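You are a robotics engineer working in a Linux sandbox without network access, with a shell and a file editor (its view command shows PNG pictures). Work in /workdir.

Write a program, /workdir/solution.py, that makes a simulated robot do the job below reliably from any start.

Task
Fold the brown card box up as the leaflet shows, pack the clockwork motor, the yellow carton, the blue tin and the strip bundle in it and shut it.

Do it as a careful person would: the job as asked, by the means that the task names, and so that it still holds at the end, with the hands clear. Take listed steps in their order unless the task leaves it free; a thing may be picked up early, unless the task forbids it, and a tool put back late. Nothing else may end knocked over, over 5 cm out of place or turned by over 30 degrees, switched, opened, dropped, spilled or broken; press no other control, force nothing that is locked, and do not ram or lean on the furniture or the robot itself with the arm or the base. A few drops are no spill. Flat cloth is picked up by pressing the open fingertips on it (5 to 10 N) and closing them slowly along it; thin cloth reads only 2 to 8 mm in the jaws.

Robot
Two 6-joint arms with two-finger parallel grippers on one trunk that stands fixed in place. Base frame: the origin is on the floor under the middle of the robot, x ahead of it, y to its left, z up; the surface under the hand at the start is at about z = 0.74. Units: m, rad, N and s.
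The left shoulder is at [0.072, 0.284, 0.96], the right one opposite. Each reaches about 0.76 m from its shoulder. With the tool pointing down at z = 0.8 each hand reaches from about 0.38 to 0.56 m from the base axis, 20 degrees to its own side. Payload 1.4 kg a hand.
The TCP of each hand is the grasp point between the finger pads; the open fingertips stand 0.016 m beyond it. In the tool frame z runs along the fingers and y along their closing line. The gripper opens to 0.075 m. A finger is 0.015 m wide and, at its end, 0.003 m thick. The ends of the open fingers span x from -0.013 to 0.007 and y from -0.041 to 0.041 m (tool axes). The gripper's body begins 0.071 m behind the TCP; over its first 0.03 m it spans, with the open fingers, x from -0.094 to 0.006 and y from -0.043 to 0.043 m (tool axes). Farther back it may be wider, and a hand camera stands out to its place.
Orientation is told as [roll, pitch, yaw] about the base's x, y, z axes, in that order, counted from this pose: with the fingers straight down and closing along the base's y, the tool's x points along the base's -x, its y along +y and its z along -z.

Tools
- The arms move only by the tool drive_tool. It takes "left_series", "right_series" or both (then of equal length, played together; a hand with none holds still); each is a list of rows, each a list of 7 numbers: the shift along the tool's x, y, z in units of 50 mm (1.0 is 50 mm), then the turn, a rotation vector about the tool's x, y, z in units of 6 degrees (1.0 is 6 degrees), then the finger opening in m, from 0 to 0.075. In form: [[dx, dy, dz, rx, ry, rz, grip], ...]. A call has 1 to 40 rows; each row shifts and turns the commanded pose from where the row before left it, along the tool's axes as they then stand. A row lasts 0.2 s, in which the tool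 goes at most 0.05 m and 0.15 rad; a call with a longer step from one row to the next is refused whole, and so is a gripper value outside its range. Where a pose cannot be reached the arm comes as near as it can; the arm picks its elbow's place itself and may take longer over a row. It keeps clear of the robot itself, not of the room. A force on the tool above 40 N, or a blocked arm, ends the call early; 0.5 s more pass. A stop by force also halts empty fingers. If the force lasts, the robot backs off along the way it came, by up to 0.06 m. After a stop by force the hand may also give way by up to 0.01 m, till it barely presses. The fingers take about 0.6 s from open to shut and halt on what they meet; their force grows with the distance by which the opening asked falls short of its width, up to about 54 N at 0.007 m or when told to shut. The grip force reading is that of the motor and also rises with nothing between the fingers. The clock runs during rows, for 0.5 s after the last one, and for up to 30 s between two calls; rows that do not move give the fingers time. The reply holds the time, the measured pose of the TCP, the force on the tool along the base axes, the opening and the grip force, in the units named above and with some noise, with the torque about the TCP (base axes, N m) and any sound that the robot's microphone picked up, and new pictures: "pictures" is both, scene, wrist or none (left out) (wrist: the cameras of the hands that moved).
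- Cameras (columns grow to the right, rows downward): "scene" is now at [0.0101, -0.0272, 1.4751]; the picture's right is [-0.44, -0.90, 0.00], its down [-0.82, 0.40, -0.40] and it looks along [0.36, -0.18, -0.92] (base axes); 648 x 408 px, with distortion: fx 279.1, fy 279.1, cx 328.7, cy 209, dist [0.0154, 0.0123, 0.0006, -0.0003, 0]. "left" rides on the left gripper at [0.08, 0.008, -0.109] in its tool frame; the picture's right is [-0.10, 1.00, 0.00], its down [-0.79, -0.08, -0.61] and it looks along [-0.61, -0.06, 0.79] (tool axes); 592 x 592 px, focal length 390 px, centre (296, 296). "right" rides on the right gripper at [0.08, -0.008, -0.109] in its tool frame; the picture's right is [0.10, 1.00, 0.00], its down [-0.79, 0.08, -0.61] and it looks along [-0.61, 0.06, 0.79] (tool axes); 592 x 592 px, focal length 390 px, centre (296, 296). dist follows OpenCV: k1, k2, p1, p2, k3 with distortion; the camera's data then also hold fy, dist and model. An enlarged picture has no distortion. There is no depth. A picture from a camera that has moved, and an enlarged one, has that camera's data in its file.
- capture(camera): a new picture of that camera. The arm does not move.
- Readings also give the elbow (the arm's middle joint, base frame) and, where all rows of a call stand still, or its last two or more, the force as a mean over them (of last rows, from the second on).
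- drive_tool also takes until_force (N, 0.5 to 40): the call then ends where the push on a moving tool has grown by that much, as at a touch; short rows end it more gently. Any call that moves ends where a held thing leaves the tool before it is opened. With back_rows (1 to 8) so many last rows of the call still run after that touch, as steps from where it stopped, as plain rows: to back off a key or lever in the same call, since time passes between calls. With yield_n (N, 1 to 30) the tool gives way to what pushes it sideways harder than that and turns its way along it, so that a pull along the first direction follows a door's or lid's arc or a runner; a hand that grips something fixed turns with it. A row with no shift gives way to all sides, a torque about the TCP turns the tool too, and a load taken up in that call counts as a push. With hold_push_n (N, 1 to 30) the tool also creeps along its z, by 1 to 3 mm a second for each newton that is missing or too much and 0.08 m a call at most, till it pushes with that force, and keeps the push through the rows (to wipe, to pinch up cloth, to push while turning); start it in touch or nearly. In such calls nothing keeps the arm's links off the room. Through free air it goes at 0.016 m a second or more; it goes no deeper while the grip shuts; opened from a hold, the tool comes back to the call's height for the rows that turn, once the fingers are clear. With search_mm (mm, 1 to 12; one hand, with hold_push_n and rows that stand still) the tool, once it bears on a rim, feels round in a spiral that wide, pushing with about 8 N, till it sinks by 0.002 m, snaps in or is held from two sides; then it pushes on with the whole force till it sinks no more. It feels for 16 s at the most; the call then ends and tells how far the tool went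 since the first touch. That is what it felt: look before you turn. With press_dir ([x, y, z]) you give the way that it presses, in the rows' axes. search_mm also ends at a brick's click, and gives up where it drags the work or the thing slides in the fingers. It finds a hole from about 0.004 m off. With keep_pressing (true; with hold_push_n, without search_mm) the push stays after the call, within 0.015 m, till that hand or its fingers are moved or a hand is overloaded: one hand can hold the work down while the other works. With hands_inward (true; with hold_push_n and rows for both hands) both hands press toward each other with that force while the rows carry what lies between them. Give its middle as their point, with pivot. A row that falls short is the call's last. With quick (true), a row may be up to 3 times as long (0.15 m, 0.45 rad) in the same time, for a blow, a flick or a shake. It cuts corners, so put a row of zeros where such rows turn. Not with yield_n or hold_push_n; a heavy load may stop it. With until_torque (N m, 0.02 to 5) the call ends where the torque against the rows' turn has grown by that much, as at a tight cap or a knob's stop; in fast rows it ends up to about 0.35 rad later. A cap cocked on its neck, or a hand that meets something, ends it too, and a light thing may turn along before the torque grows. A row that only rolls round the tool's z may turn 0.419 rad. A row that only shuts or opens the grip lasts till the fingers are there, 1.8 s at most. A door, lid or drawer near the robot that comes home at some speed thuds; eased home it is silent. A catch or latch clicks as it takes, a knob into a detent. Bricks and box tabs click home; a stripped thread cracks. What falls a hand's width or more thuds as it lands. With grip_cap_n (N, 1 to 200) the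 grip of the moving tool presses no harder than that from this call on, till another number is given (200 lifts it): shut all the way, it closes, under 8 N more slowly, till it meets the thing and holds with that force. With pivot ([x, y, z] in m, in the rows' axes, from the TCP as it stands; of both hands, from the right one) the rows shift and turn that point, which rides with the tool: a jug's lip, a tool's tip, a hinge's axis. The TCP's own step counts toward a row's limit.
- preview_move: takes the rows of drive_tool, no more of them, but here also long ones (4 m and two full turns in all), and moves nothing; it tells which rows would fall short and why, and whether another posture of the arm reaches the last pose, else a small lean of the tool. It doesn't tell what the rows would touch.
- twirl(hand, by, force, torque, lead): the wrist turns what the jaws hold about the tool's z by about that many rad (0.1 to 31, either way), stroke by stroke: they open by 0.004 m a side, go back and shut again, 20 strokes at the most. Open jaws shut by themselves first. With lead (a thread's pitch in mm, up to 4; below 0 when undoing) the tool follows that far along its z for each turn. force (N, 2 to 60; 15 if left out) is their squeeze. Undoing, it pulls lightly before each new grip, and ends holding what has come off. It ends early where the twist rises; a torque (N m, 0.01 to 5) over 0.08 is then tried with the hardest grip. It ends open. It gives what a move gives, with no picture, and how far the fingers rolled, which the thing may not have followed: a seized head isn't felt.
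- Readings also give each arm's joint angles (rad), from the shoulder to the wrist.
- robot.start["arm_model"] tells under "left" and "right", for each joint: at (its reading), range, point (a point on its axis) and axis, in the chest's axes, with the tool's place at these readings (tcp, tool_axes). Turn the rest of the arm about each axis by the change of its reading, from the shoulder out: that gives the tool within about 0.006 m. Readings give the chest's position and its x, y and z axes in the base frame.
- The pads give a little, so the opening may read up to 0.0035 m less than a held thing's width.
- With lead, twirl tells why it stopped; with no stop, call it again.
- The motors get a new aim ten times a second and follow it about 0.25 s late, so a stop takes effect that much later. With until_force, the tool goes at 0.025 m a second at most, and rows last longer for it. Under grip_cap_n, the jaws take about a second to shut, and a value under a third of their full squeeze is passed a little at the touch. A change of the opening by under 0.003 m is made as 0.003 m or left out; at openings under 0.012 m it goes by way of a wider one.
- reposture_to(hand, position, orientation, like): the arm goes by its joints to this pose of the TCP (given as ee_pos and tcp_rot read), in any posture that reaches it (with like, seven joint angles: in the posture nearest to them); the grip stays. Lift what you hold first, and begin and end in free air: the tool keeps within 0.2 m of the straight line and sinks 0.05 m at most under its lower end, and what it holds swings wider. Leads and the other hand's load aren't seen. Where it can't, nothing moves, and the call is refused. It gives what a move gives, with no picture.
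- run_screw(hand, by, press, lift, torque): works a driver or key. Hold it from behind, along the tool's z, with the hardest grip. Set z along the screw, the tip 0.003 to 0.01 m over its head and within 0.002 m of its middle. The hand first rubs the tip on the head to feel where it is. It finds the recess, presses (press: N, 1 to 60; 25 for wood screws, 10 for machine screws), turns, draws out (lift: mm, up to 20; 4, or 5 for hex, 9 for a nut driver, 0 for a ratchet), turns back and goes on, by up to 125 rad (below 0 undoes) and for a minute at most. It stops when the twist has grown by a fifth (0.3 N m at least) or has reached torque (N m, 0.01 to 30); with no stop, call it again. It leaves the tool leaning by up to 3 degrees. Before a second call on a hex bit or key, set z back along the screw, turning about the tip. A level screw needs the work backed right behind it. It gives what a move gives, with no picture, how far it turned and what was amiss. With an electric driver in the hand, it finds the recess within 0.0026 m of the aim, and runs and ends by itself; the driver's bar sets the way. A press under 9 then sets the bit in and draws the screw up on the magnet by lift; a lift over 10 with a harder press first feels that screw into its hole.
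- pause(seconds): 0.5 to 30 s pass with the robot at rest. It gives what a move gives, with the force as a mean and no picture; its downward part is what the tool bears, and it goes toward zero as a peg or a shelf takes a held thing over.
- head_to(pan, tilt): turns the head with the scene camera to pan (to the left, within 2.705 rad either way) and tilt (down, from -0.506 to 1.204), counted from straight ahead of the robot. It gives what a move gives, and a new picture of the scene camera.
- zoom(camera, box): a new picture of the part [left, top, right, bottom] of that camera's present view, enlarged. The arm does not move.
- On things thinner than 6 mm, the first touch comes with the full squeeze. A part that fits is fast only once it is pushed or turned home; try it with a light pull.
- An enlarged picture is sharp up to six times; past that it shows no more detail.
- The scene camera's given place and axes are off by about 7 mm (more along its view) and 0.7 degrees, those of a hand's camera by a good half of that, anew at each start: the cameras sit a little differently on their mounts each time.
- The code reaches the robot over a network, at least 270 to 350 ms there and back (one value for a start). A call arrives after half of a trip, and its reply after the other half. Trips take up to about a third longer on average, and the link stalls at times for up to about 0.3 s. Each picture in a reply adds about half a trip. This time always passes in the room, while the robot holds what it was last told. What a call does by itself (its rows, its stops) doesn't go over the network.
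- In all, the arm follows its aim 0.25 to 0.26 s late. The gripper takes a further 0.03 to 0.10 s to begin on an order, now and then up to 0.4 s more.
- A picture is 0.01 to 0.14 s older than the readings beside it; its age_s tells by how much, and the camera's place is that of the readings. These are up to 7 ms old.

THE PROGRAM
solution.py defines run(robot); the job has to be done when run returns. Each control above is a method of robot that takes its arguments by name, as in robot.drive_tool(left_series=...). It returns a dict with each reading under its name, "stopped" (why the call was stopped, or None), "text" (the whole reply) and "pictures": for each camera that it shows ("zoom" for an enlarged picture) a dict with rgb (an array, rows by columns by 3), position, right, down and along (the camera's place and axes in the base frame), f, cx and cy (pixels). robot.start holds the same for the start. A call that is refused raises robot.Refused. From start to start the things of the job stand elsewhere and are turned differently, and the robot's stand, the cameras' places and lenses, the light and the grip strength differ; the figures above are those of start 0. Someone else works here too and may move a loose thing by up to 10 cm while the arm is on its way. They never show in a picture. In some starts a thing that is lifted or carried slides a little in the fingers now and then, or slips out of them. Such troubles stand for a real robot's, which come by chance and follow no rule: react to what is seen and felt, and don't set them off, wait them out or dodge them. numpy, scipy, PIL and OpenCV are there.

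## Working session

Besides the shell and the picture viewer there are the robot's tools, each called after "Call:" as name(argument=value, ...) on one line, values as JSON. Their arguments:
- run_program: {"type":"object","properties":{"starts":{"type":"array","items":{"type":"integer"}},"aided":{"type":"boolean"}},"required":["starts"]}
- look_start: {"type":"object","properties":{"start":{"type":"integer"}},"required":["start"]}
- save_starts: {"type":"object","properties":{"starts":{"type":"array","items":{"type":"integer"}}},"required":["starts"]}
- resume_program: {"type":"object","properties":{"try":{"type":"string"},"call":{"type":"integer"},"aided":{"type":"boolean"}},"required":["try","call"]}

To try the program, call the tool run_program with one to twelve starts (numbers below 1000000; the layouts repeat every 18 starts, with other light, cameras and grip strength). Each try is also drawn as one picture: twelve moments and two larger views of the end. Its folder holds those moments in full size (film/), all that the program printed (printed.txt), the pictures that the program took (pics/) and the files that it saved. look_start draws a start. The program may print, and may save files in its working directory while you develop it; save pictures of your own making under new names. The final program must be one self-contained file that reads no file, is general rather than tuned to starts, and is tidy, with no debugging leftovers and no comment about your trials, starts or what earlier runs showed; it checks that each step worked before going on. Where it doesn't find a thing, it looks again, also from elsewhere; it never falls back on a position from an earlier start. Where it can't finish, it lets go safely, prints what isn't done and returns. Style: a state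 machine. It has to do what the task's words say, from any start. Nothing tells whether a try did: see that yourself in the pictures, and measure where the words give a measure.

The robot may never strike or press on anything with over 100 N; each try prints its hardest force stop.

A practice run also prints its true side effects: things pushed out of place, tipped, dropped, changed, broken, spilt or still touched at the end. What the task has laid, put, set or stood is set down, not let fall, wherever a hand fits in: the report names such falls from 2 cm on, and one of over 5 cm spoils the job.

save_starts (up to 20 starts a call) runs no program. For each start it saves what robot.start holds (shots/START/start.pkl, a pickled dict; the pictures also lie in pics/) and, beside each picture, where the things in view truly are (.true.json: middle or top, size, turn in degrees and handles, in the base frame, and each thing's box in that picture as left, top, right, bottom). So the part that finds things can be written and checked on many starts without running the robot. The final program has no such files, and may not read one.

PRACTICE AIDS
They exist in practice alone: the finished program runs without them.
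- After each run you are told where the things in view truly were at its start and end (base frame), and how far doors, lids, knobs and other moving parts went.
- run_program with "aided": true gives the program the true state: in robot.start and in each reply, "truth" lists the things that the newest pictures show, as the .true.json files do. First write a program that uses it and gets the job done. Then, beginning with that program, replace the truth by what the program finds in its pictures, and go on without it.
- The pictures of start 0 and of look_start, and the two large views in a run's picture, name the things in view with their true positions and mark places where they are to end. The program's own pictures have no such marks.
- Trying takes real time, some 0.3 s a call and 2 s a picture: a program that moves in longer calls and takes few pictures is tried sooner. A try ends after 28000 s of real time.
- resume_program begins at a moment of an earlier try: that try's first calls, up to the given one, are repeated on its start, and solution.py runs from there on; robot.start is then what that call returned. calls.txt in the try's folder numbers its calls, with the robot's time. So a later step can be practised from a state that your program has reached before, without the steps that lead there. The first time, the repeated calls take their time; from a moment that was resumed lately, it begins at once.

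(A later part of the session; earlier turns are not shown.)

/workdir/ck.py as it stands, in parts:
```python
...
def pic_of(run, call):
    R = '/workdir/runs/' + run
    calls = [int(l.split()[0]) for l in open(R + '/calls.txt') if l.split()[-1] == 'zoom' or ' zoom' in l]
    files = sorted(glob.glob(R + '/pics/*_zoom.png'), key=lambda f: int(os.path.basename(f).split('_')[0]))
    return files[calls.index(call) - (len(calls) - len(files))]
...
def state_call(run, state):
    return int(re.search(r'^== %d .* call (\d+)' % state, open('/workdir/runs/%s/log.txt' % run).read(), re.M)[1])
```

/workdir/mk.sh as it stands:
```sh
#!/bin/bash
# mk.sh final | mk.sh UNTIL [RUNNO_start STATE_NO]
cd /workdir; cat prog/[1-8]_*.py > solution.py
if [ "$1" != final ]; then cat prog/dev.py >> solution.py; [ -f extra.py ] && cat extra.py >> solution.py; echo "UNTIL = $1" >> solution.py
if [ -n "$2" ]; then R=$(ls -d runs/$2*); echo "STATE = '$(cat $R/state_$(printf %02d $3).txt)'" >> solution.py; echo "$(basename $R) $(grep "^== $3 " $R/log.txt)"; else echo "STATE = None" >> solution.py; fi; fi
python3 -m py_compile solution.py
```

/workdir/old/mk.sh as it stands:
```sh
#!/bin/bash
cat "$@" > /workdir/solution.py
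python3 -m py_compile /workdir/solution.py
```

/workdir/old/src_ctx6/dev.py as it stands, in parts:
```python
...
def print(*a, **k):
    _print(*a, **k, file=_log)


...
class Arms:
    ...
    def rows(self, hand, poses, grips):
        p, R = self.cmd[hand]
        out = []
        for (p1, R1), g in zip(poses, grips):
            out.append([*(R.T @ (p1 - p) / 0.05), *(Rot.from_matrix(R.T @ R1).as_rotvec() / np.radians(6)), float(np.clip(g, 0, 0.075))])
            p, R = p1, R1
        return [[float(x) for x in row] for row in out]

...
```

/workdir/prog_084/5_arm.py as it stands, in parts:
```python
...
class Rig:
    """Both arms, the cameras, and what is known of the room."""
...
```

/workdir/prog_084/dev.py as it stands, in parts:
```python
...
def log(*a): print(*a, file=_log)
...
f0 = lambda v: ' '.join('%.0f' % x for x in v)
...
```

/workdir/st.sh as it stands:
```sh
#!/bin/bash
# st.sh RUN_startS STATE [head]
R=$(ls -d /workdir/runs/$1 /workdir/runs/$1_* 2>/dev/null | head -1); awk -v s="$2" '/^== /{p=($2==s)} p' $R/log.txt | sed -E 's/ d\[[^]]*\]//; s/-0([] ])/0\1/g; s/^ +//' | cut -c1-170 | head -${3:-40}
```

```bash
cd /workdir && ls runs/084_start86/pics | tail -40 | tr '\n' ' '; cat ck.py mont.py
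```

```text
507_left.json 507_left.png 517_zoom.json 517_zoom.png 518_scene.json 518_scene.png 519_zoom.json 519_zoom.png 521_left.json 521_left.png 527_zoom.json 527_zoom.png 528_scene.json 528_scene.png 529_zoom.json 529_zoom.png 531_left.json 531_left.png 537_zoom.json 537_zoom.png 538_scene.json 538_scene.png 539_zoom.json 539_zoom.png 541_left.json 541_left.png 547_zoom.json 547_zoom.png 548_scene.json 548_scene.png 549_zoom.json 549_zoom.png 551_left.json 551_left.png 557_zoom.json 557_zoom.png 558_scene.json 558_scene.png 559_zoom.json 559_zoom.png """load a checkpoint offline: from ck import *; rig = ckpt('066_start2', 4)"""
import glob, os, sys
os.makedirs('/tmp/ck', exist_ok=True)
src = ''.join(open(f).read() for f in sorted(glob.glob('/workdir/prog/[1-8]_*.py')))
exec(src)
import pickle, zlib, base64
np.set_printoptions(precision=3, suppress=True, linewidth=200)
def unplain(v):
    if isinstance(v, tuple) and len(v) == 3 and isinstance(v[0], str) and v[0] == 'Box': return Box(*v[1], v[2])
    if isinstance(v, dict): return {k: unplain(x) for k, x in v.items()}
    return v
def ckpt(run, state):
    R = '/workdir/runs/' + run
    n, name, d, sc, arms = pickle.loads(zlib.decompress(base64.b64decode(open(R + '/state_%02d.txt' % state).read())))
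    rig = object.__new__(Rig); rig.__dict__.update(unplain(d), arms={}, scene=object.__new__(View)); rig.scene.__dict__.update(sc)
    for h, a in arms.items():
        rig.arms[h] = object.__new__(Arm); rig.arms[h].__dict__.update(a, goal=Goal(**a['goal']))
    return rig
import json
from PIL import Image
def pic(path):
    d = json.load(open(path.replace('.png', '.json'))); d['rgb'] = np.array(Image.open(path).convert('RGB')); return d
def sight_at(rig, run, n):
    R = '/workdir/runs/' + run
    view = View(pic('%s/pics/%03d_zoom.png' % (R, n)), rig.gain['scene']).moved(rig.scene_change)
    return Sight(view, Rig.hidden(rig, view), rig.leaflet)
def pic_of(run, call):
    R = '/workdir/runs/' + run
    calls = [int(l.split()[0]) for l in open(R + '/calls.txt') if l.split()[-1] == 'zoom' or ' zoom' in l]
    files = sorted(glob.glob(R + '/pics/*_zoom.png'), key=lambda f: int(os.path.basename(f).split('_')[0]))
    return files[calls.index(call) - (len(calls) - len(files))]
def sight_at(rig, run, call):
    view = View(pic(pic_of(run, call)), rig.gain['scene']).moved(rig.scene_change)
    return Sight(view, Rig.hidden(rig, view), rig.leaflet)
def state_call(run, state):
    return int(re.search(r'^== %d .* call (\d+)' % state, open('/workdir/runs/%s/log.txt' % run).read(), re.M)[1])
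import sys,glob
from PIL import Image,ImageDraw
# mont.py out cols scale files...
out,cols,sc=sys.argv[1],int(sys.argv[2]),float(sys.argv[3]); fs=sys.argv[4:]
ims=[Image.open(f).convert('RGB') for f in fs]
ims=[i.resize((int(i.width*sc),int(i.height*sc)),Image.LANCZOS) for i in ims]
w=max(i.width for i in ims);h=max(i.height for i in ims)
W=Image.new('RGB',(w*cols,h*((len(ims)+cols-1)//cols)))
for k,(i,f) in enumerate(zip(ims,fs)):
    ImageDraw.Draw(i).text((3,3),f.split('/')[-1][:-4],fill=(255,255,0)); W.paste(i,((k%cols)*w,(k//cols)*h))
W.save(out)
```

```bash
cd /workdir && cat > extra.py <<'EOF'
_drive2 = Rig.drive
def drive(self, rows, options):
    if 'left' in rows and rows['left'][-1].grip == 0 and self.arms['left'].opening > 0.03:
        n = len(rows['left'])
        for k in range(0, n, 3):
            stop = _drive2(self, {h: g[k:k + 3] for h, g in rows.items()}, options)
            T = {t['name']: t for t in self.robot.truth}.get('yellow carton'); A = self.arms['left']
            if T: log('      carton', self.robot.t, f0((np.array(T['centre']) - A.p) @ A.R * 1000), 'z', T['centre'][2], T.get('tilt'), 'o%.1f' % (A.opening * 1000), self.reply['left_grasp_force'])
            if stop: return stop
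        return None
    return _drive2(self, rows, options)
Rig.drive = drive
MOST_TRIES = 1
EOF
./mk.sh 20 084_start86 19
```

```text
084_start86 == 19 pack the yellow carton call 450 t1076
```

Call:
resume_program(try="084_start86", call=450, aided=true)

```text
start 86: the program ran to its end; ended at 1116 s after 23 calls; force stops 0; side effects: spares carton was dropped, not set down; yellow carton was let fall 11 cm into its place; picture: runs/085_start86/film.png
truly, at the start (base frame, m): brown card box middle [0.501, -0.092, 0.741], turned 151.0 degrees; clockwork motor middle [0.66, -0.449, 0.751], turned 59.0 degrees; brown card box inside top [0.5, -0.093, 0.743], turned 151.0 degrees; yellow carton middle [0.641, 0.14, 0.751], turned 89.0 degrees; blue tin middle [0.492, 0.21, 0.751], turned -102.0 degrees; strip bundle middle [0.483, -0.524, 0.748], turned 1.0 degrees; brown card box right lid wing middle [0.301, -0.228, 0.741], turned to 0.0 degrees (shut 90.0, open 0.0); brown card box right side middle [0.397, -0.033, 0.741], turned to 0.0 degrees (shut 90.0, open 0.0); brown card box lid middle [0.397, -0.278, 0.741], turned to 0.0 degrees (shut 90.0, open 0.0); brown card box right back ear middle [0.345, -0.127, 0.741], turned to 0.0 degrees (shut 90.0, open 0.0); brown card box lid flap middle [0.348, -0.364, 0.741], turned to 0.0 degrees (shut 90.0, open 0.0); brown card box right front ear middle [0.45, 0.06, 0.741], turned to -0.0 degrees (shut 90.0, open 0.0); brown card box back wall middle [0.448, -0.187, 0.741], turned to -0.0 degrees (shut 90.0, open 0.0); brown card box left lid wing middle [0.489, -0.334, 0.741], turned to 0.0 degrees (shut 90.0, open 0.0); brown card box left back ear middle [0.552, -0.244, 0.741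], turned to 0.0 degrees (shut 90.0, open 0.0); brown card box front wall middle [0.555, 0.004, 0.741], turned to -0.0 degrees (shut 90.0, open 0.0)
truly, at the end (base frame, m): brown card box middle [0.431, 0.037, 0.741], turned 170.0 degrees; clockwork motor middle [0.386, 0.013, 0.754], turned -13.0 degrees; brown card box inside top [0.431, 0.036, 0.743], turned 170.0 degrees; yellow carton middle [0.562, 0.063, 0.761], turned 65.0 degrees; blue tin middle [0.492, 0.21, 0.751], turned -102.0 degrees; strip bundle middle [0.483, -0.524, 0.748], turned 1.0 degrees; brown card box lid flap middle [0.38, -0.242, 0.809], turned to 76.2 degrees (shut 90.0, open 0.0); brown card box wall top middle [0.445, 0.115, 0.797], turned to 86.9 degrees (shut 90.0, open 0.0); brown card box front wall middle [0.446, 0.118, 0.769], turned to 89.5 degrees (shut 90.0, open 0.0); brown card box inner wall middle [0.444, 0.111, 0.77], turned to 92.4 degrees (shut 90.0, open 0.0); brown card box right side middle [0.341, 0.054, 0.769], turned to 89.2 degrees (shut 90.0, open 0.0); brown card box right lid wing middle [0.309, -0.152, 0.787], turned to 92.0 degrees (shut 90.0, open 0.0); brown card box lid middle [0.393, -0.17, 0.766], turned to 10.7 degrees (shut 90.0, open 0.0); brown card box left lid wing middle [0.478, -0.183, 0.787], turned to 92.7 degrees (shut 90.0, open 0.0); brown card box right back ear middle [0.356, -0.027, 0.769], turned to 93.3 degrees (shut 90.0, open 0.0); brown card box left side middle [0.521, 0.021, 0.769], turned to 89.2 degrees (shut 90.0, open 0.0)
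truly, parts that move: brown card box right lid wing turns from 90 (shut) to 0 (open) degrees: 0 at the start, 0 to 154.5 on the way, 92 at the end; brown card box right side turns from 90 (shut) to 0 (open) degrees: 0 at the start, 0 to 147.1 on the way, 89.2 at the end; brown card box lid turns from 90 (shut) to 0 (open) degrees: 0 at the start, -0.8 to 59.9 on the way, 10.7 at the end; brown card box right back ear turns from 90 (shut) to 0 (open) degrees: 0 at the start, -28.3 to 162.7 on the way, 93.3 at the end; brown card box lid flap turns from 90 (shut) to 0 (open) degrees: 0 at the start, -19.8 to 133.7 on the way, 76.2 at the end; brown card box right front ear turns from 90 (shut) to 0 (open) degrees: -0 at the start, -28.4 to 153.3 on the way, 89.6 at the end; brown card box back wall turns from 90 (shut) to 0 (open) degrees: -0 at the start, -0 to 23.6 on the way, 4.5 at the end; brown card box left lid wing turns from 90 (shut) to 0 (open) degrees: 0 at the start, 0 to 155.6 on the way, 92.7 at the end
pack the yellow carton: a move was cut short: stopped in row 3 (left hand): the held thing left the tool; the commanded pose is now the measured one
Not done: pack the yellow carton, pack the blue tin, pack the strip bundle, tuck in the near back ear, tuck in the far back ear, shut the lid, press the lid home.
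```

```bash
cd /workdir && ./st.sh 085_start86 19 30
```

```text
== 19 pack the yellow carton call 450 t0
look 451 [432.  38. 170.] BW8 LID4 m0 | 0 0 0 LID11
seen head carton -188 -137 100 s0.94 err 0 -1 1
!pack left [641. 139.  90.] (270, -32, 0, 0) to -39 31 0 spare 10 room 15 1 1.8s
~ 454 l[-188 -140 79]e[-1 -3 3]F[-1 0 -1]o72.8 | 0 0 0 
seen hand carton -187 -139 102 s0.94 err -1 1 2
. 456 l[-188 -139 11]e[-2 0 5]F[0 0 -1]o72.8 | 0 0 0 
carton 1092.4 -2 1 -1 z 0.751 0 o61.4 10.0
carton 1093.9 -2 1 -1 z 0.751 0 o61.4 9.9
carton 1094.9 -2 1 -1 z 0.751 0 o61.4 9.7
. 459 l[-187 -139 9]e[0 0 3]F[0 0 -1]o61.4 | 0 0 0 
carton 1096.4 -1 -1 -2 z 0.792 1 o61.4 9.8
carton 1097.4 -1 0 -2 z 0.81 1 o61.4 10.2
. 461 l[-184 -140 68]e[3 -1 -9]F[0 0 2]o61.4 | 0 0 0 
carton 1099.2 -2 0 -2 z 0.845 5 o61.4 10.1
carton 1100.7 0 2 -1 z 0.863 8 o61.4 10.3
stop ['left'] stopped in row 3 (left hand): the held thing left the tool; 
carton 1103.6 35 -14 112 z 0.761 90 o31.3 0.0
~ 464 l[-121 -65 138]e[0 0 0]F[0 0 0]o31.3 | 0 0 0 
# stopped in row 3 (left hand): the held thing left the tool; the commanded pose is now the measured one
carton 1105.6 38 -13 113 z 0.761 90 o0.0 25.6
carton 1106.6 38 -14 113 z 0.761 90 o0.0 26.1
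. 466 l[-122 -64 140]e[-1 1 2]F[0 0 0] | 0 0 0 
!FAIL pack the yellow carton a move was cut short: stopped in row 3 (left hand): the held thing left the tool; the commanded pose is now the measured one
. 467 l[-123 -63 144]e[-1 1 4]F[0 0 -1] r[15 490 288]e[0 0 0]F[0 0 0]o71.9 | 0 0 0 
choose withdraw [0.06, 0.02, 0] 14 0.0s
. 468 l[-101 -74 214]e[1 2 -1]F[0 0 0] | 0 0 0 
~ 469 l[145 -236 291]e[-1 2 1]F[0 0 0] | 0 0 0 
s l 1 -2 1 -> 0 -1 -1
look 471 [432.  38. 170.] BW8 LID3 m0 | 0 0 0 LID11
```

```bash
cd /workdir && rm extra.py; for s in 72 77 78; do echo "## $s"; ./st.sh 084_start$s 9 200 | grep -B4 -A1 -m1 'FAIL' | cut -c1-150;  ./st.sh 084_start$s 9 12 | grep -E 'look|choose'| head -4; done; for s in 73 74 75 80 81 83 84 86 87; do echo "## $s $(./st.sh 084_start$s 9 12 | grep -E 'choose'| tail -1)"; ./st.sh 084_start$s 9 200 | grep -E '^ft|r\[.*F\[[-0-9]+ (9|1[0-9]) ' | cut -c1-130; done
```

```text
## 72
. 256 l[0 -81 4]e[5 -5 -1]F[-1 1 0]o8.4 | 0 -4 0 IW109
. 257 l[-2 -92 12]e[3 0 -5]F[0 0 2]o39.9 | 0 -4 0 WT70
. 258 l[-6 -114 11]e[0 0 0]F[0 0 0]o39.9 r[-16 65 1]e[0 0 0]F[0 0 0] | -1 -41 -2 WT74 IW104
# stopped in row 14 (right hand): the force on the tool passed its limit at 40 N (the readings are from after the stop); the commanded pose is now the
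!FAIL fold the inner wall a move was cut short: stopped in row 14 (right hand): the force on the tool passed its limit at 40 N (the readings are from 
. 259 l[-4 -124 12]e[2 -9 2]F[0 1 -1]o60.1 r[-14 57 2]e[2 -8 2]F[0 2 1] | 0 -40 -2 
look 236 [387. -94. 179.] FW36 WT30 IW0 m1 | 1 0 -1 WT26 IW3
choose arrange [15] 66 0.1s
choose arrange [-15, 45, 40, 0, 90] 23 0.1s
## 77
. 221 l[0 -81 5]e[5 -5 0]F[-1 0 -1]o8.4 | 0 -1 0 IW111
. 222 l[-5 -91 17]e[0 0 0]F[0 0 0]o40.0 | 0 -1 0 IW109
. 223 l[-7 -95 17]e[0 0 0]F[0 0 0]o40.0 r[-10 61 5]e[0 0 0]F[0 0 0] | -1 -6 0 WT74 IW105
# stopped in row 10 (right hand): the force on the tool passed its limit at 40 N (the readings are from after the stop); the commanded pose is now the
!FAIL fold the inner wall a move was cut short: stopped in row 10 (right hand): the force on the tool passed its limit at 40 N (the readings are from 
. 224 l[-3 -102 17]e[4 -8 1]F[0 1 -1]o60.1 r[-10 65 4]e[0 3 -1]F[0 -1 0] | -1 -6 0 
look 201 [421. -12. 182.] FW42 WT26 IW0 m0 | 1 0 0 FW40 WT26 IW2
choose arrange [15] 58 0.0s
choose arrange [-15, 60, 30, 0, 90] 21 0.1s
## 78
. 237 l[0 -80 5]e[5 -4 0]F[-1 0 0]o8.3 | 2 -2 -1 FS88 NS88 IW110
. 238 l[-3 -92 12]e[2 -1 -5]F[0 0 2]o39.8 | 2 -2 0 
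. 239 l[-7 -111 12]e[0 0 0]F[0 0 0]o39.8 r[-16 67 6]e[0 0 0]F[0 0 0] | 3 -36 -1 WT75 IW104 BW2
# stopped in row 14 (right hand): the force on the tool passed its limit at 40 N (the readings are from after the stop); the commanded pose is now the
!FAIL fold the inner wall a move was cut short: stopped in row 14 (right hand): the force on the tool passed its limit at 40 N (the readings are from 
. 240 l[-5 -116 13]e[2 -5 1]F[0 1 -1]o59.8 r[-14 71 3]e[2 4 -3]F[0 -1 1] | 3 -36 -1 
look 218 [413. -56. 184.] FW38 WT30 IW0 m2 | 2 -3 0 FW39 WT27 IW3
choose arrange [15] 66 0.1s
choose arrange [-15, 60, 30, 0, 90] 25 0.1s
## 73 choose arrange [-15, 45, 40, 0, 90] 23 0.1s
. 234 l[-5 -92 15]e[0 1 -1]F[0 -17 1]o41.8 r[-19 42 11]e[-4 1 5]F[1 11 -15] | 0 0 1 WT81
. 235 l[-4 -92 8]e[1 1 -8]F[1 -18 -12]o41.6 r[-19 42 11]e[-4 1 5]F[1 11 -15] | 0 0 1 IW99
## 74 choose arrange [-15, 60, 30, 0, 90] 27 0.1s
. 223 l[-8 -91 12]e[-3 1 -4]F[1 -17 2]o41.7 r[-16 62 5]e[-1 6 -1]F[0 10 -14] | -1 -3 0 WT72
. 224 l[-7 -92 7]e[-2 1 -9]F[2 -17 -12]o41.5 r[-16 62 5]e[-1 6 -1]F[0 10 -14] | -1 -3 0 WT80 IW101
## 75 choose arrange [-15, 45, 40, 0, 90] 23 0.1s
. 240 l[-9 -85 16]e[-4 7 0]F[0 -18 1]o41.2 r[-17 48 10]e[-2 7 4]F[1 9 -16] | 0 4 0 
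. 241 l[-7 -85 8]e[-2 8 -8]F[1 -19 -12]o40.9 r[-17 48 10]e[-2 7 4]F[1 10 -16] | 0 4 0 WT81
## 80 choose arrange [-15, 60, 30, 0, 90] 22 0.1s
. 220 l[-1 -122 16]e[4 -29 0]F[0 -14 -1]o40.8 r[-9 72 2]e[6 16 -3]F[0 9 -15] | 5 -34 0 WT75 IW105
. 221 l[1 -121 9]e[6 -28 -7]F[1 -15 -14]o40.6 r[-10 72 2]e[5 16 -4]F[0 9 -15] | 5 -34 0 WT78 IW102
## 81 choose arrange [-15, 45, 40, 0, 90] 23 0.1s
## 83 choose arrange [-15, 60, 30, 0, 90] 22 0.1s
. 219 l[-7 -92 16]e[-2 1 0]F[1 -17 0]o41.6 r[-13 57 10]e[2 2 4]F[0 11 -16] | 0 -1 1 WT78
. 220 l[-6 -91 8]e[-1 1 -8]F[1 -18 -13]o41.4 r[-13 57 10]e[2 1 4]F[0 11 -16] | 0 -1 1 WT81 IW100
## 84 choose arrange [-15, 45, 40, 0, 90] 23 0.1s
. 220 l[-5 -91 14]e[0 1 -2]F[0 -17 1]o41.8 r[-15 42 9]e[0 1 3]F[0 11 -16] | 1 -1 0 WT76
. 221 l[-4 -91 8]e[1 2 -9]F[1 -18 -12]o41.5 r[-15 42 9]e[0 1 3]F[0 11 -16] | 1 -1 0 WT80 IW100
## 86 choose arrange [-15, 60, 30, 0, 90] 24 0.1s
. 240 l[-7 -92 15]e[-2 1 -1]F[0 -17 1]o41.5 r[-15 56 8]e[0 0 2]F[0 11 -15] | -1 -2 0 WT80
. 241 l[-6 -92 8]e[-1 1 -8]F[2 -18 -12]o41.2 r[-15 56 7]e[0 0 2]F[0 11 -15] | -1 -2 0 
## 87 choose arrange [-15, 45, 40, 0, 90] 23 0.1s
. 225 l[-6 -92 16]e[-2 0 0]F[0 -17 0]o41.3 r[-16 47 6]e[-1 6 -1]F[0 10 -15] | 0 0 0 WT77
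. 226 l[-5 -92 8]e[0 0 -8]F[2 -18 -11]o41.1 r[-16 48 6]e[-1 7 -1]F[0 10 -15] | 0 -1 0 WT80 IW100
```

```bash
cd /workdir && for s in 72 73 74 75 77 78 80 81 83 84 87; do echo "## $s $(./st.sh 084_start$s 25 60 | grep -E 'choose press' | head -1) $(grep bias runs/084_start$s/log.txt | grep right | tr -d '\n' | sed 's/ *bias right//g')";  ./st.sh 084_start$s 24 200 | grep -E 'r\[' | tail -4 | head -2 | sed -E 's/l\[[^r]*//'; ./st.sh 084_start$s 25 60 | grep -E 'r\[-?[0-9]+ -?[0-9]+ [56][0-9]\]'; done | cut -c1-100
```

```text
## 72 choose press_lid [10, 0, 90] 38 0.0s  3.6 1.3 1.2
. 593 r[5 -3 60]e[5 10 -7]F[0 -2 -3] | 1 -9 0 LID90 FL90
. 594 r[4 -3 58]e[4 11 -3]F[-1 -2 -7] | 1 -9 0 LID92 FL88
. 604 r[2 -38 55]e[2 1 -3]F[0 0 -6] | -1 1 0 LID95 FL85
## 73 choose press_lid [30, 0, 90] 89 0.1s  0.9
. 514 r[4 -2 60]e[4 11 -7]F[0 -1 -4] | 0 -6 1 LID90 FL90
. 515 r[3 -3 57]e[3 11 -3]F[0 -2 -7] | 1 -7 1 LID92 FL88
. 525 r[2 -35 59]e[2 4 -1]F[0 -1 -8] | 0 0 1 LID94 FL86
## 74 choose press_lid [20, 0, 90] 20 0.0s  -0.1
. 514 r[5 -3 60]e[5 10 -7]F[0 -1 -4] | 1 -5 0 LID90 FL90
. 515 r[4 -3 58]e[4 10 -3]F[0 -2 -7] | 1 -5 0 LID92 FL88
. 525 r[2 -36 56]e[2 4 -2]F[0 0 -7] | 0 1 0 LID94 FL86
## 75 choose press_lid [30, 0, 90] 77 0.1s  -1.8
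. 517 r[2 -1 57]e[2 12 -10]F[0 -1 -3] | 0 -7 1 LID90 FL90
. 518 r[2 -1 56]e[2 12 -5]F[0 -1 -7] | 0 -7 1 
. 528 r[3 -35 56]e[3 5 -3]F[0 0 -7] | 0 1 0 LID94 FL86
## 77 choose press_lid [30, 0, 90] 96 0.1s  3.3 1.4
. 514 r[2 0 65]e[2 13 -2]F[0 -3 -6] | 0 -4 0 LID86 FL94
. 515 r[2 0 66]e[2 13 5]F[-1 -3 -10] | 0 -4 0 NBE92
. 549 r[0 -38 58]e[0 1 -2]F[0 0 -7] | 0 1 0 BW89 LID93 FL87
## 78 choose press_lid [20, 0, 90] 25 0.0s  4.0 1.4
. 551 r[3 -2 61]e[3 11 -6]F[0 -2 -4] | 4 -7 1 LID89 FL91
. 552 r[3 -2 58]e[3 11 -3]F[0 -2 -7] | 4 -7 1 LID92 FL88
. 562 r[3 -38 57]e[3 2 -2]F[0 0 -7] | 3 -1 1 LID95 FL85
## 80 choose press_lid [30, 0, 90] 88 0.1s  3.2 -1.1
. 490 r[3 -2 60]e[3 11 -7]F[0 -2 -4] | 1 -7 2 LID92 FL88
. 491 r[3 -2 59]e[3 11 -1]F[-1 -2 -8] | 1 -7 2 
. 501 r[2 -37 60]e[2 3 1]F[0 -1 -8] | 1 1 0 LID94 FL86
## 81 choose press_lid [30, 0, 90] 93 0.1s  0.8 -1.0
. 505 r[3 -3 59]e[3 10 -7]F[0 -1 -3] | 1 -7 1 LID90 FL90
. 506 r[2 -4 57]e[2 10 -4]F[0 -2 -7] | 1 -7 1 LID92 FL88
. 516 r[2 -35 57]e[2 4 -2]F[0 -1 -7] | 1 0 1 LID94 FL85
## 83 choose press_lid [30, 0, 90] 71 0.1s  -0.8
. 512 r[3 -3 59]e[3 10 -8]F[0 -1 -3] | 2 -7 0 LID90 FL90
. 513 r[2 -3 57]e[2 10 -3]F[0 -1 -7] | 2 -7 0 
. 523 r[2 -35 58]e[2 5 -2]F[0 0 -7] | 2 0 0 LID94 FL85
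## 84 choose press_lid [30, 0, 90] 97 0.0s  1.8
. 515 r[2 -8 67]e[2 5 0]F[0 -1 -5] | 1 -4 1 LID89 FL90
. 516 r[2 -11 67]e[2 3 7]F[-1 -2 -9] | 1 -4 1 BW90 LID86 FL93
. 534 r[3 -35 59]e[3 4 -1]F[0 -1 -8] | 1 0 1 
## 87 choose press_lid [30, 0, 90] 87 0.1s  5.5 3.5
. 485 r[3 -1 59]e[3 12 -8]F[0 -2 -4] | 1 -6 1 LID90 FL90
. 486 r[3 -1 57]e[3 12 -3]F[-1 -2 -7] | 1 -6 1 LID92 FL88
. 496 r[2 -36 58]e[2 3 -2]F[0 -1 -7] | 0 0 1 LID94 FL85
```

```bash
cd /workdir && ./st.sh 084_start77 24 200 | grep -E '^\. ' | tail -12; ./st.sh 084_start77 25 60 | grep -vE '^(~|s )'; echo; ./st.sh 084_start84 24 200 | grep -E '^\. '| tail -10;  ./st.sh 084_start84 25 60 | grep -vE '^(~|s )'
```

```text
. 504 r[-6 321 8]e[-1 1 -1]F[0 0 0] | 1 0 0 
. 506 r[1 78 53]e[1 -6 5]F[0 -3 0] | 0 -4 0 BW90 LID20
. 507 r[3 154 87]e[3 0 -5]F[0 2 2] | 0 -4 0 BW44
. 508 r[2 11 93]e[2 12 -10]F[0 -2 -1] | 0 -4 0 BW90 LID62
. 509 l[-4 -104 66]e[1 1 -3]F[0 -1 1] | 0 -4 0 
. 510 l[-5 -91 100]e[0 -1 -4]F[0 0 1] r[2 10 94]e[2 12 -10]F[0 -2 -2] | 0 -4 0 
. 511 l[-6 -63 92]e[-2 -1 3]F[0 2 -1] | 0 -4 0 FL115
. 512 l[-4 -65 76]e[0 -1 -1]F[0 2 0] r[3 6 85]e[3 13 -6]F[0 -3 -4] | 0 -4 0 LID70 FL120
. 513 l[-3 -71 64]e[2 -1 -5]F[0 1 1] r[2 3 75]e[2 14 -3]F[0 -3 -5] | 0 -4 0 LID78 FL115
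. 514 l[-3 -122 97]e[2 -2 -4]F[0 0 1] r[2 0 65]e[2 13 -2]F[0 -3 -6] | 0 -4 0 LID86 FL94
. 515 l[-5 -171 128]e[0 -1 -3]F[0 0 1] r[2 0 66]e[2 13 5]F[-1 -3 -10] | 0 -4 0 NBE92
. 516 r[-3 -13 148]e[-3 1 -3]F[0 0 1] | 0 -4 0 BW87 LID82
== 25 press the lid home call 521 t1227
look 522 [433.  39. 170.] BW88 LID82 m0 | 0 1 0 LID82
choose press_lid [30, 0, 90] 96 0.1s
. 524 r[2 -41 97]e[2 -2 5]F[0 0 -1] | 0 1 0 
. 525 r[2 -44 70]e[2 -4 11]F[-1 -1 -10] | 0 1 0 BW90 LID86
. 526 r[1 -40 145]e[1 0 -5]F[0 1 1] | 0 1 0 BW87 FL92
!FAIL press the lid home the lid does not go right down
. 529 l[157 -299 289]e[0 0 0]F[0 0 0] r[15 489 289]e[0 0 0]F[0 0 0] | 0 1 0 
look 530 [433.  39. 170.] BW88 LID86 m0 | 0 1 0 LID86
choose press_lid [30, 0, 90] 96 0.1s
. 532 r[0 -40 95]e[0 -1 2]F[0 0 -1] | 0 1 0 
. 533 r[1 -42 70]e[1 -3 11]F[-1 -1 -10] | 0 1 0 BW90
. 534 r[2 -39 145]e[2 0 -4]F[0 0 1] | 0 1 0 BW87
!FAIL press the lid home the lid does not go right down
. 537 l[157 -299 289]e[0 0 -1]F[0 0 0] r[15 489 289]e[0 0 0]F[0 0 0] | 0 1 0 
look 538 [433.  39. 170.] BW88 LID86 m0 | 0 1 0 LID86
choose press_lid [30, 0, 90] 95 0.1s
. 540 r[-1 -40 97]e[-1 -1 5]F[0 0 -1] | 0 1 0 
. 541 r[1 -39 70]e[1 0 11]F[-1 -2 -10] | 0 1 0 LID88
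. 542 r[0 -39 147]e[0 0 -3]F[0 0 1] | 0 1 0 LID86
!FAIL press the lid home the lid does not go right down
. 545 l[156 -300 289]e[0 0 0]F[0 0 0] r[18 488 288]e[0 0 0]F[0 0 0] | 0 1 0 
look 546 [433.  39. 170.] BW88 LID86 m0 | 0 1 0 LID86
choose press_lid [30, 0, 90] 95 0.0s
. 548 r[-4 -40 97]e[-4 0 4]F[0 -1 -1] | 0 1 0 
. 549 r[0 -38 58]e[0 1 -2]F[0 0 -7] | 0 1 0 BW89 LID93 FL87
. 550 r[0 -37 148]e[0 3 -2]F[0 0 0] | 0 1 0 
look 554 [433.  39. 170.] BW91 LID92 m0 | 0 1 0 LID93

. 508 r[3 155 91]e[3 1 -1]F[0 0 0] | 1 -4 1 BW51
. 509 r[3 2 95]e[3 3 -9]F[0 -1 -1] | 1 -4 1 NBE91 BW86 LID70
. 510 l[-1 -105 65]e[4 0 -4]F[0 0 1] | 1 -4 1 
. 511 l[-5 -92 100]e[0 -2 -4]F[0 0 1] r[3 2 96]e[3 3 -8]F[0 -1 -1] | 1 -4 1 
. 512 l[-7 -63 91]e[-2 -2 2]F[0 2 -1] | 1 -4 1 NBE89 FL105
. 513 l[-7 -65 78]e[-1 -2 1]F[0 2 0] r[3 -3 87]e[3 4 -3]F[0 -2 -3] | 1 -4 1 LID76 FL110
. 514 l[-5 -70 68]e[0 -2 -1]F[0 2 0] r[3 -6 78]e[3 5 0]F[-1 -2 -5] | 1 -4 1 LID82 FL103
. 515 l[-3 -119 97]e[2 1 -4]F[0 -1 1] r[2 -8 67]e[2 5 0]F[0 -1 -5] | 1 -4 1 LID89 FL90
. 516 l[-3 -170 129]e[2 0 -2]F[0 0 0] r[2 -11 67]e[2 3 7]F[-1 -2 -9] | 1 -4 1 BW90 LID86 FL93
. 517 r[-1 -14 149]e[-1 0 -2]F[0 0 0] | 1 -4 1 BW87 LID84
== 25 press the lid home call 522 t1257
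look 523 [434.  45. 170.] BW88 LID85 m0 | 1 0 1 LID84
choose press_lid [30, 0, 90] 97 0.0s
. 525 r[0 -39 96]e[0 0 4]F[0 0 -1] | 1 0 1 
. 526 r[1 -41 71]e[1 -1 12]F[-1 -1 -10] | 1 0 1 BW89 LID88 FL92
. 527 r[1 -39 143]e[1 0 -7]F[0 1 2] | 1 0 1 LID94 FL86
!FAIL press the lid home the lid does not go right down
. 530 l[153 -282 290]e[0 0 0]F[0 0 0] r[18 494 290]e[0 0 0]F[0 0 0] | 1 0 1 
look 531 [434.  45. 170.] BW92 LID92 m0 | 1 0 1 LID94
choose press_lid [30, 0, 90] 97 0.1s
. 533 r[0 -41 95]e[0 -1 3]F[0 0 -1] | 1 0 1 
. 534 r[3 -35 59]e[3 4 -1]F[0 -1 -8] | 1 0 1 
. 535 r[1 -39 145]e[1 0 -4]F[0 1 1] | 1 0 1 
look 539 [434.  45. 170.] BW92 LID92 m0 | 1 0 1 LID94
```

```bash
cd /workdir && cat prog/2_box.py | sed -n 1,50p; for s in 72 73 74 75 77 78 80 81 83 84 87; do echo -n "$s: "; for k in 18 19 20 21; do ./st.sh 084_start$s $k 300 | grep 'seen head' | tail -1 | awk '{printf "%s %s %s %s (%s,%s) | ", $3,$4,$5,$6,$9,$10}'; done; echo; done; python3 - <<'EOF'
from ck import *
for s in (77,84):
    r='084_start%d'%s
    print(pic_of(r,state_call(r,22)+1), pic_of(r,state_call(r,25)+1))
EOF
```

```text
# ---------------------------------------------------------------- box model
# Box axes (mm): origin on the table under the middle of the base, y toward the lid, z up.

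CARD = 3.0


def mirrored(points):
    return points + [(-x, y) for x, y in points[::-1]]


def make_panels():
    """Each panel's parent, a point on its crease, the crease's axis and its outline on the flat blank."""
    panels = {
        'base': (None, (0, 0), (1, 0), mirrored([(91.5, -81.5), (91.5, 81.5)])),
        'front': ('base', (0, -81.5), (-1, 0), mirrored([(93, -136.7), (93, -81.5)])),
        'top': ('front', (0, -136.7), (-1, 0), mirrored([(89.4, -143.3), (89.4, -136.7)])),
        'inner': ('top', (0, -143.3), (-1, 0), mirrored([(33, -197), (35, -200), (66, -200), (68, -197), (87.2, -197), (89.3, -143.3)])),
        'back': ('base', (0, 81.5), (1, 0), mirrored([(92.8, 81.5), (92.8, 136.7)])),
        'lid': ('back', (0, 136.7), (1, 0), mirrored([(88, 136.7), (88, 289.7)])),
        'flap': ('lid', (0, 289.7), (1, 0), mirrored([(83, 289.7), (70.4, 335.8)])),
    }
    side = [(91.5, -78.3), (146.8, -78.3), (146.8, 78.3), (91.5, 78.3)]
    ear = [(94.8, 78.3), (145, 78.3), (145, 118.5), (135.4, 138), (94.8, 138)]
    wing = [(87, 143.3), (97, 145.8), (106, 151.5), (113.7, 160.4), (123, 173.8), (134, 194.2), (134, 263.8), (87, 283.3)]
    for s, name in ((1, 'near'), (-1, 'far')):
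        panels[name] = ('base', (s * 91.5, 0), (0, -s), [(s * x, y) for x, y in side[::s]])
        panels[name + ' back ear'] = (name, (0, 78.3), (1, 0), [(s * x, y) for x, y in ear[::s]])
        panels[name + ' front ear'] = (name, (0, -78.3), (-1, 0), [(s * x, -y) for x, y in ear[::-s]])
        panels[name + ' wing'] = ('lid', (s * 87, 0), (0, -s), [(s * x, y) for x, y in wing[::s]])
    return panels


PANELS = make_panels()


def inside(polygon, points):
    a = np.asarray(polygon, float)
    b = np.roll(a, -1, 0)
    x, y = points[:, :1], points[:, 1:2]
    crossing = ((a[:, 1] > y) != (b[:, 1] > y)) & (x < a[:, 0] + (y - a[:, 1]) * (b - a)[:, 0] / ((b - a)[:, 1] + 1e-9))
    return crossing.sum(1) % 2 == 1


def cut_edges(name, step=5.0):
    """Points along a panel's cut edges on the flat blank, with their outward normals."""
    corners = np.array(PANELS[name][3], float)
    points, normals = [], []
    for a, b in zip(corners, np.roll(corners, -1, 0)):
        length = np.linalg.norm(b - a)
        along = (b - a) / length
72: motor 36 31 1 (3,1) | carton -43 31 0 (4,1) | tin -36 -37 82 (5,1) | bundle 34 -31 154 (3,3) | 
73: motor 37 35 1 (2,1) | carton -37 28 0 (2,0) | tin 24 -33 22 (5,1) | bundle -31 -19 28 (5,1) | 
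74: motor 34 31 1 (3,0) | carton -39 -32 179 (3,1) | tin 30 -36 179 (5,1) | bundle -41 34 142 (3,0) | 
75: motor -36 31 0 (3,-1) | carton 32 33 0 (3,0) | tin -37 -31 154 (4,-1) | bundle 29 -17 164 (2,1) | 
77: motor 36 31 1 (1,-1) | carton 41 -31 0 (0,-1) | tin -37 33 142 (3,-1) | bundle -50 -26 99 (10,-2) | 
78: motor 38 31 0 (2,1) | carton -40 26 1 (3,0) | tin -37 -38 153 (4,1) | bundle 38 -35 152 (-1,2) | 
80: motor 37 34 0 (3,1) | carton 38 -33 1 (2,1) | tin -33 -39 179 (5,2) | bundle -46 37 140 (6,-3) | 
81: motor 36 32 1 (3,-1) | carton -42 29 178 (4,0) | tin -34 -37 106 (6,0) | bundle 32 -30 154 (2,1) | 
83: motor 44 34 179 (2,0) | carton -38 30 1 (2,-1) | tin -42 -30 176 (5,-2) | bundle 34 -21 164 (3,1) | 
84: motor 37 32 0 (3,-1) | carton -39 29 179 (3,-1) | tin -34 -34 154 (4,0) | bundle 22 -25 96 (9,-3) | 
87: motor 36 34 0 (2,1) | carton -40 29 0 (3,1) | tin -37 -37 89 (4,1) | bundle 30 -26 146 (3,2) | 
/workdir/runs/084_start77/pics/549_zoom.png /workdir/runs/084_start77/pics/576_zoom.png
/workdir/runs/084_start84/pics/524_zoom.png /workdir/runs/084_start84/pics/575_zoom.png
```

```bash
cd /workdir && ./st.sh 084_start77 21 60 | grep -vE '^(s )'; ./st.sh 084_start84 21 60 | grep -vE '^(s )'; for s in 72 73 74 75 78 80 81 83 87; do ./st.sh 084_start$s 21 300 | grep -E 'pack (left|right)' | tail -1; done; python3 mont.py /tmp/m.png 2 1 runs/084_start77/pics/549_zoom.png runs/084_start84/pics/524_zoom.png
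```

```text
== 21 pack the strip bundle call 477 t1123
look 478 [432.  34. 170.] BW4 LID8 m0 | 1 0 0 LID11
seen head bundle -68 466 136 s0.87 err 1 -2 2
pack right [ 419. -436.  126.] (180, -40, 0, 0) to -36 -17 90 spare 6 room 23 8 2.8s
~ 481 r[-67 464 77]e[-1 0 1]F[0 0 0]o45.9 | 1 0 0 
seen hand bundle -66 466 135 s0.72 err -1 -2 1
. 483 r[-65 464 8]e[0 0 2]F[-1 1 -1]o45.9 | 1 0 0 
. 484 r[-64 465 7]e[0 0 0]F[0 0 0]o12.7 | 1 0 0 
. 485 r[-57 463 70]e[8 -2 -6]F[0 0 1]o12.7 | 1 0 0 
~ 486 r[-32 -11 90]e[4 4 -4]F[0 -1 0]o12.7 | 1 0 0 
. 487 r[-38 -18 30]e[-2 -3 8]F[-1 -1 -2]o12.7 | 1 0 0 
. 488 r[-40 -23 24]e[-4 -9 16]F[-1 -1 -4]o12.7 | 1 0 0 
. 489 r[-37 -17 17]e[-1 -2 7]F[0 -1 -2]o22.6 | 1 0 0 
. 490 r[-34 -14 93]e[2 0 -7]F[0 1 2]o22.6 | 1 0 0 
~ 491 r[18 484 285]e[0 -1 -5]F[0 0 2]o22.6 | 1 0 0 
look 493 [432.  34. 170.] BW4 LID8 m0 | 1 0 0 LID11
seen head bundle -50 -26 99 s0.91 err 10 -2 10
== 21 pack the strip bundle call 455 t1087
look 456 [432.  36. 170.] BW0 LID14 m0 | 1 0 0 LID9
seen head bundle -243 531 166 s0.78 err 0 -2 -3
pack right [ 583. -529.  157.] (180, -32, 0, 0) to 33 -17 90 spare 6 room 42 7 3.3s
~ 459 r[-239 534 78]e[2 3 2]F[-1 0 -1]o45.9 | 1 0 0 
seen hand bundle -238 532 170 s0.90 err -6 -1 0
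. 461 r[-236 531 10]e[0 0 4]F[-1 0 -1]o45.9 | 1 0 0 
. 462 r[-235 532 6]e[0 0 0]F[0 0 0]o12.7 | 1 0 0 
. 463 r[-230 530 64]e[5 -1 -12]F[1 0 2]o12.7 | 1 0 0 
~ 464 r[36 -8 84]e[3 7 -10]F[0 0 2]o12.4 | 1 0 0 
. 465 r[28 -22 35]e[-5 -7 13]F[0 -1 -4]o12.7 | 1 0 0 
. 466 r[27 -25 27]e[-6 -10 20]F[-1 -2 -6]o12.7 | 1 0 0 
. 467 r[32 -17 16]e[-1 -2 6]F[0 -1 -2]o22.6 | 1 0 0 
. 468 r[35 -13 95]e[2 2 -4]F[0 0 1]o22.6 | 1 0 0 
~ 469 r[20 484 289]e[-1 -2 -1]F[0 0 1]o22.6 | 1 0 0 
look 471 [432.  36. 170.] BW0 LID14 m0 | 1 0 0 LID9
seen head bundle 22 -25 96 s0.75 err 9 -3 8
!pack right [ 390. -523.   57.] (180, 0, 0, 0) to 30 -29 150 spare 8 room 90 0 4.9s
!pack right [ 499. -325.  108.] (0, -16, 0, 0) to -30 -20 30 spare 8 room 12 -1 3.7s
pack right [ 492. -554.  137.] (180, -8, 0, 0) to -42 31 140 spare 3 room 49 8 2.7s
!pack right [ 405. -442.   26.] (0, 0, 0, 0) to 30 -17 160 spare 6 room 75 0 4.1s
!pack right [ 257. -484.   66.] (180, -16, 0, 0) to 30 -32 150 spare 8 room 14 1 5.7s
pack right [ 289. -475.   48.] (0, 0, 0, 0) to -36 28 140 spare 8 room 26 16 1.9s
!pack right [ 324. -537.  108.] (180, -8, 0, 0) to 30 -29 150 spare 8 room 92 0 2.6s
!pack right [ 467. -434.  166.] (180, -16, 0, 0) to 30 -20 160 spare 6 room 77 1 3.5s
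!pack right [ 298. -242.  120.] (180, 8, 0, 0) to 30 -29 140 spare 5 room 17 1 3.9s
```

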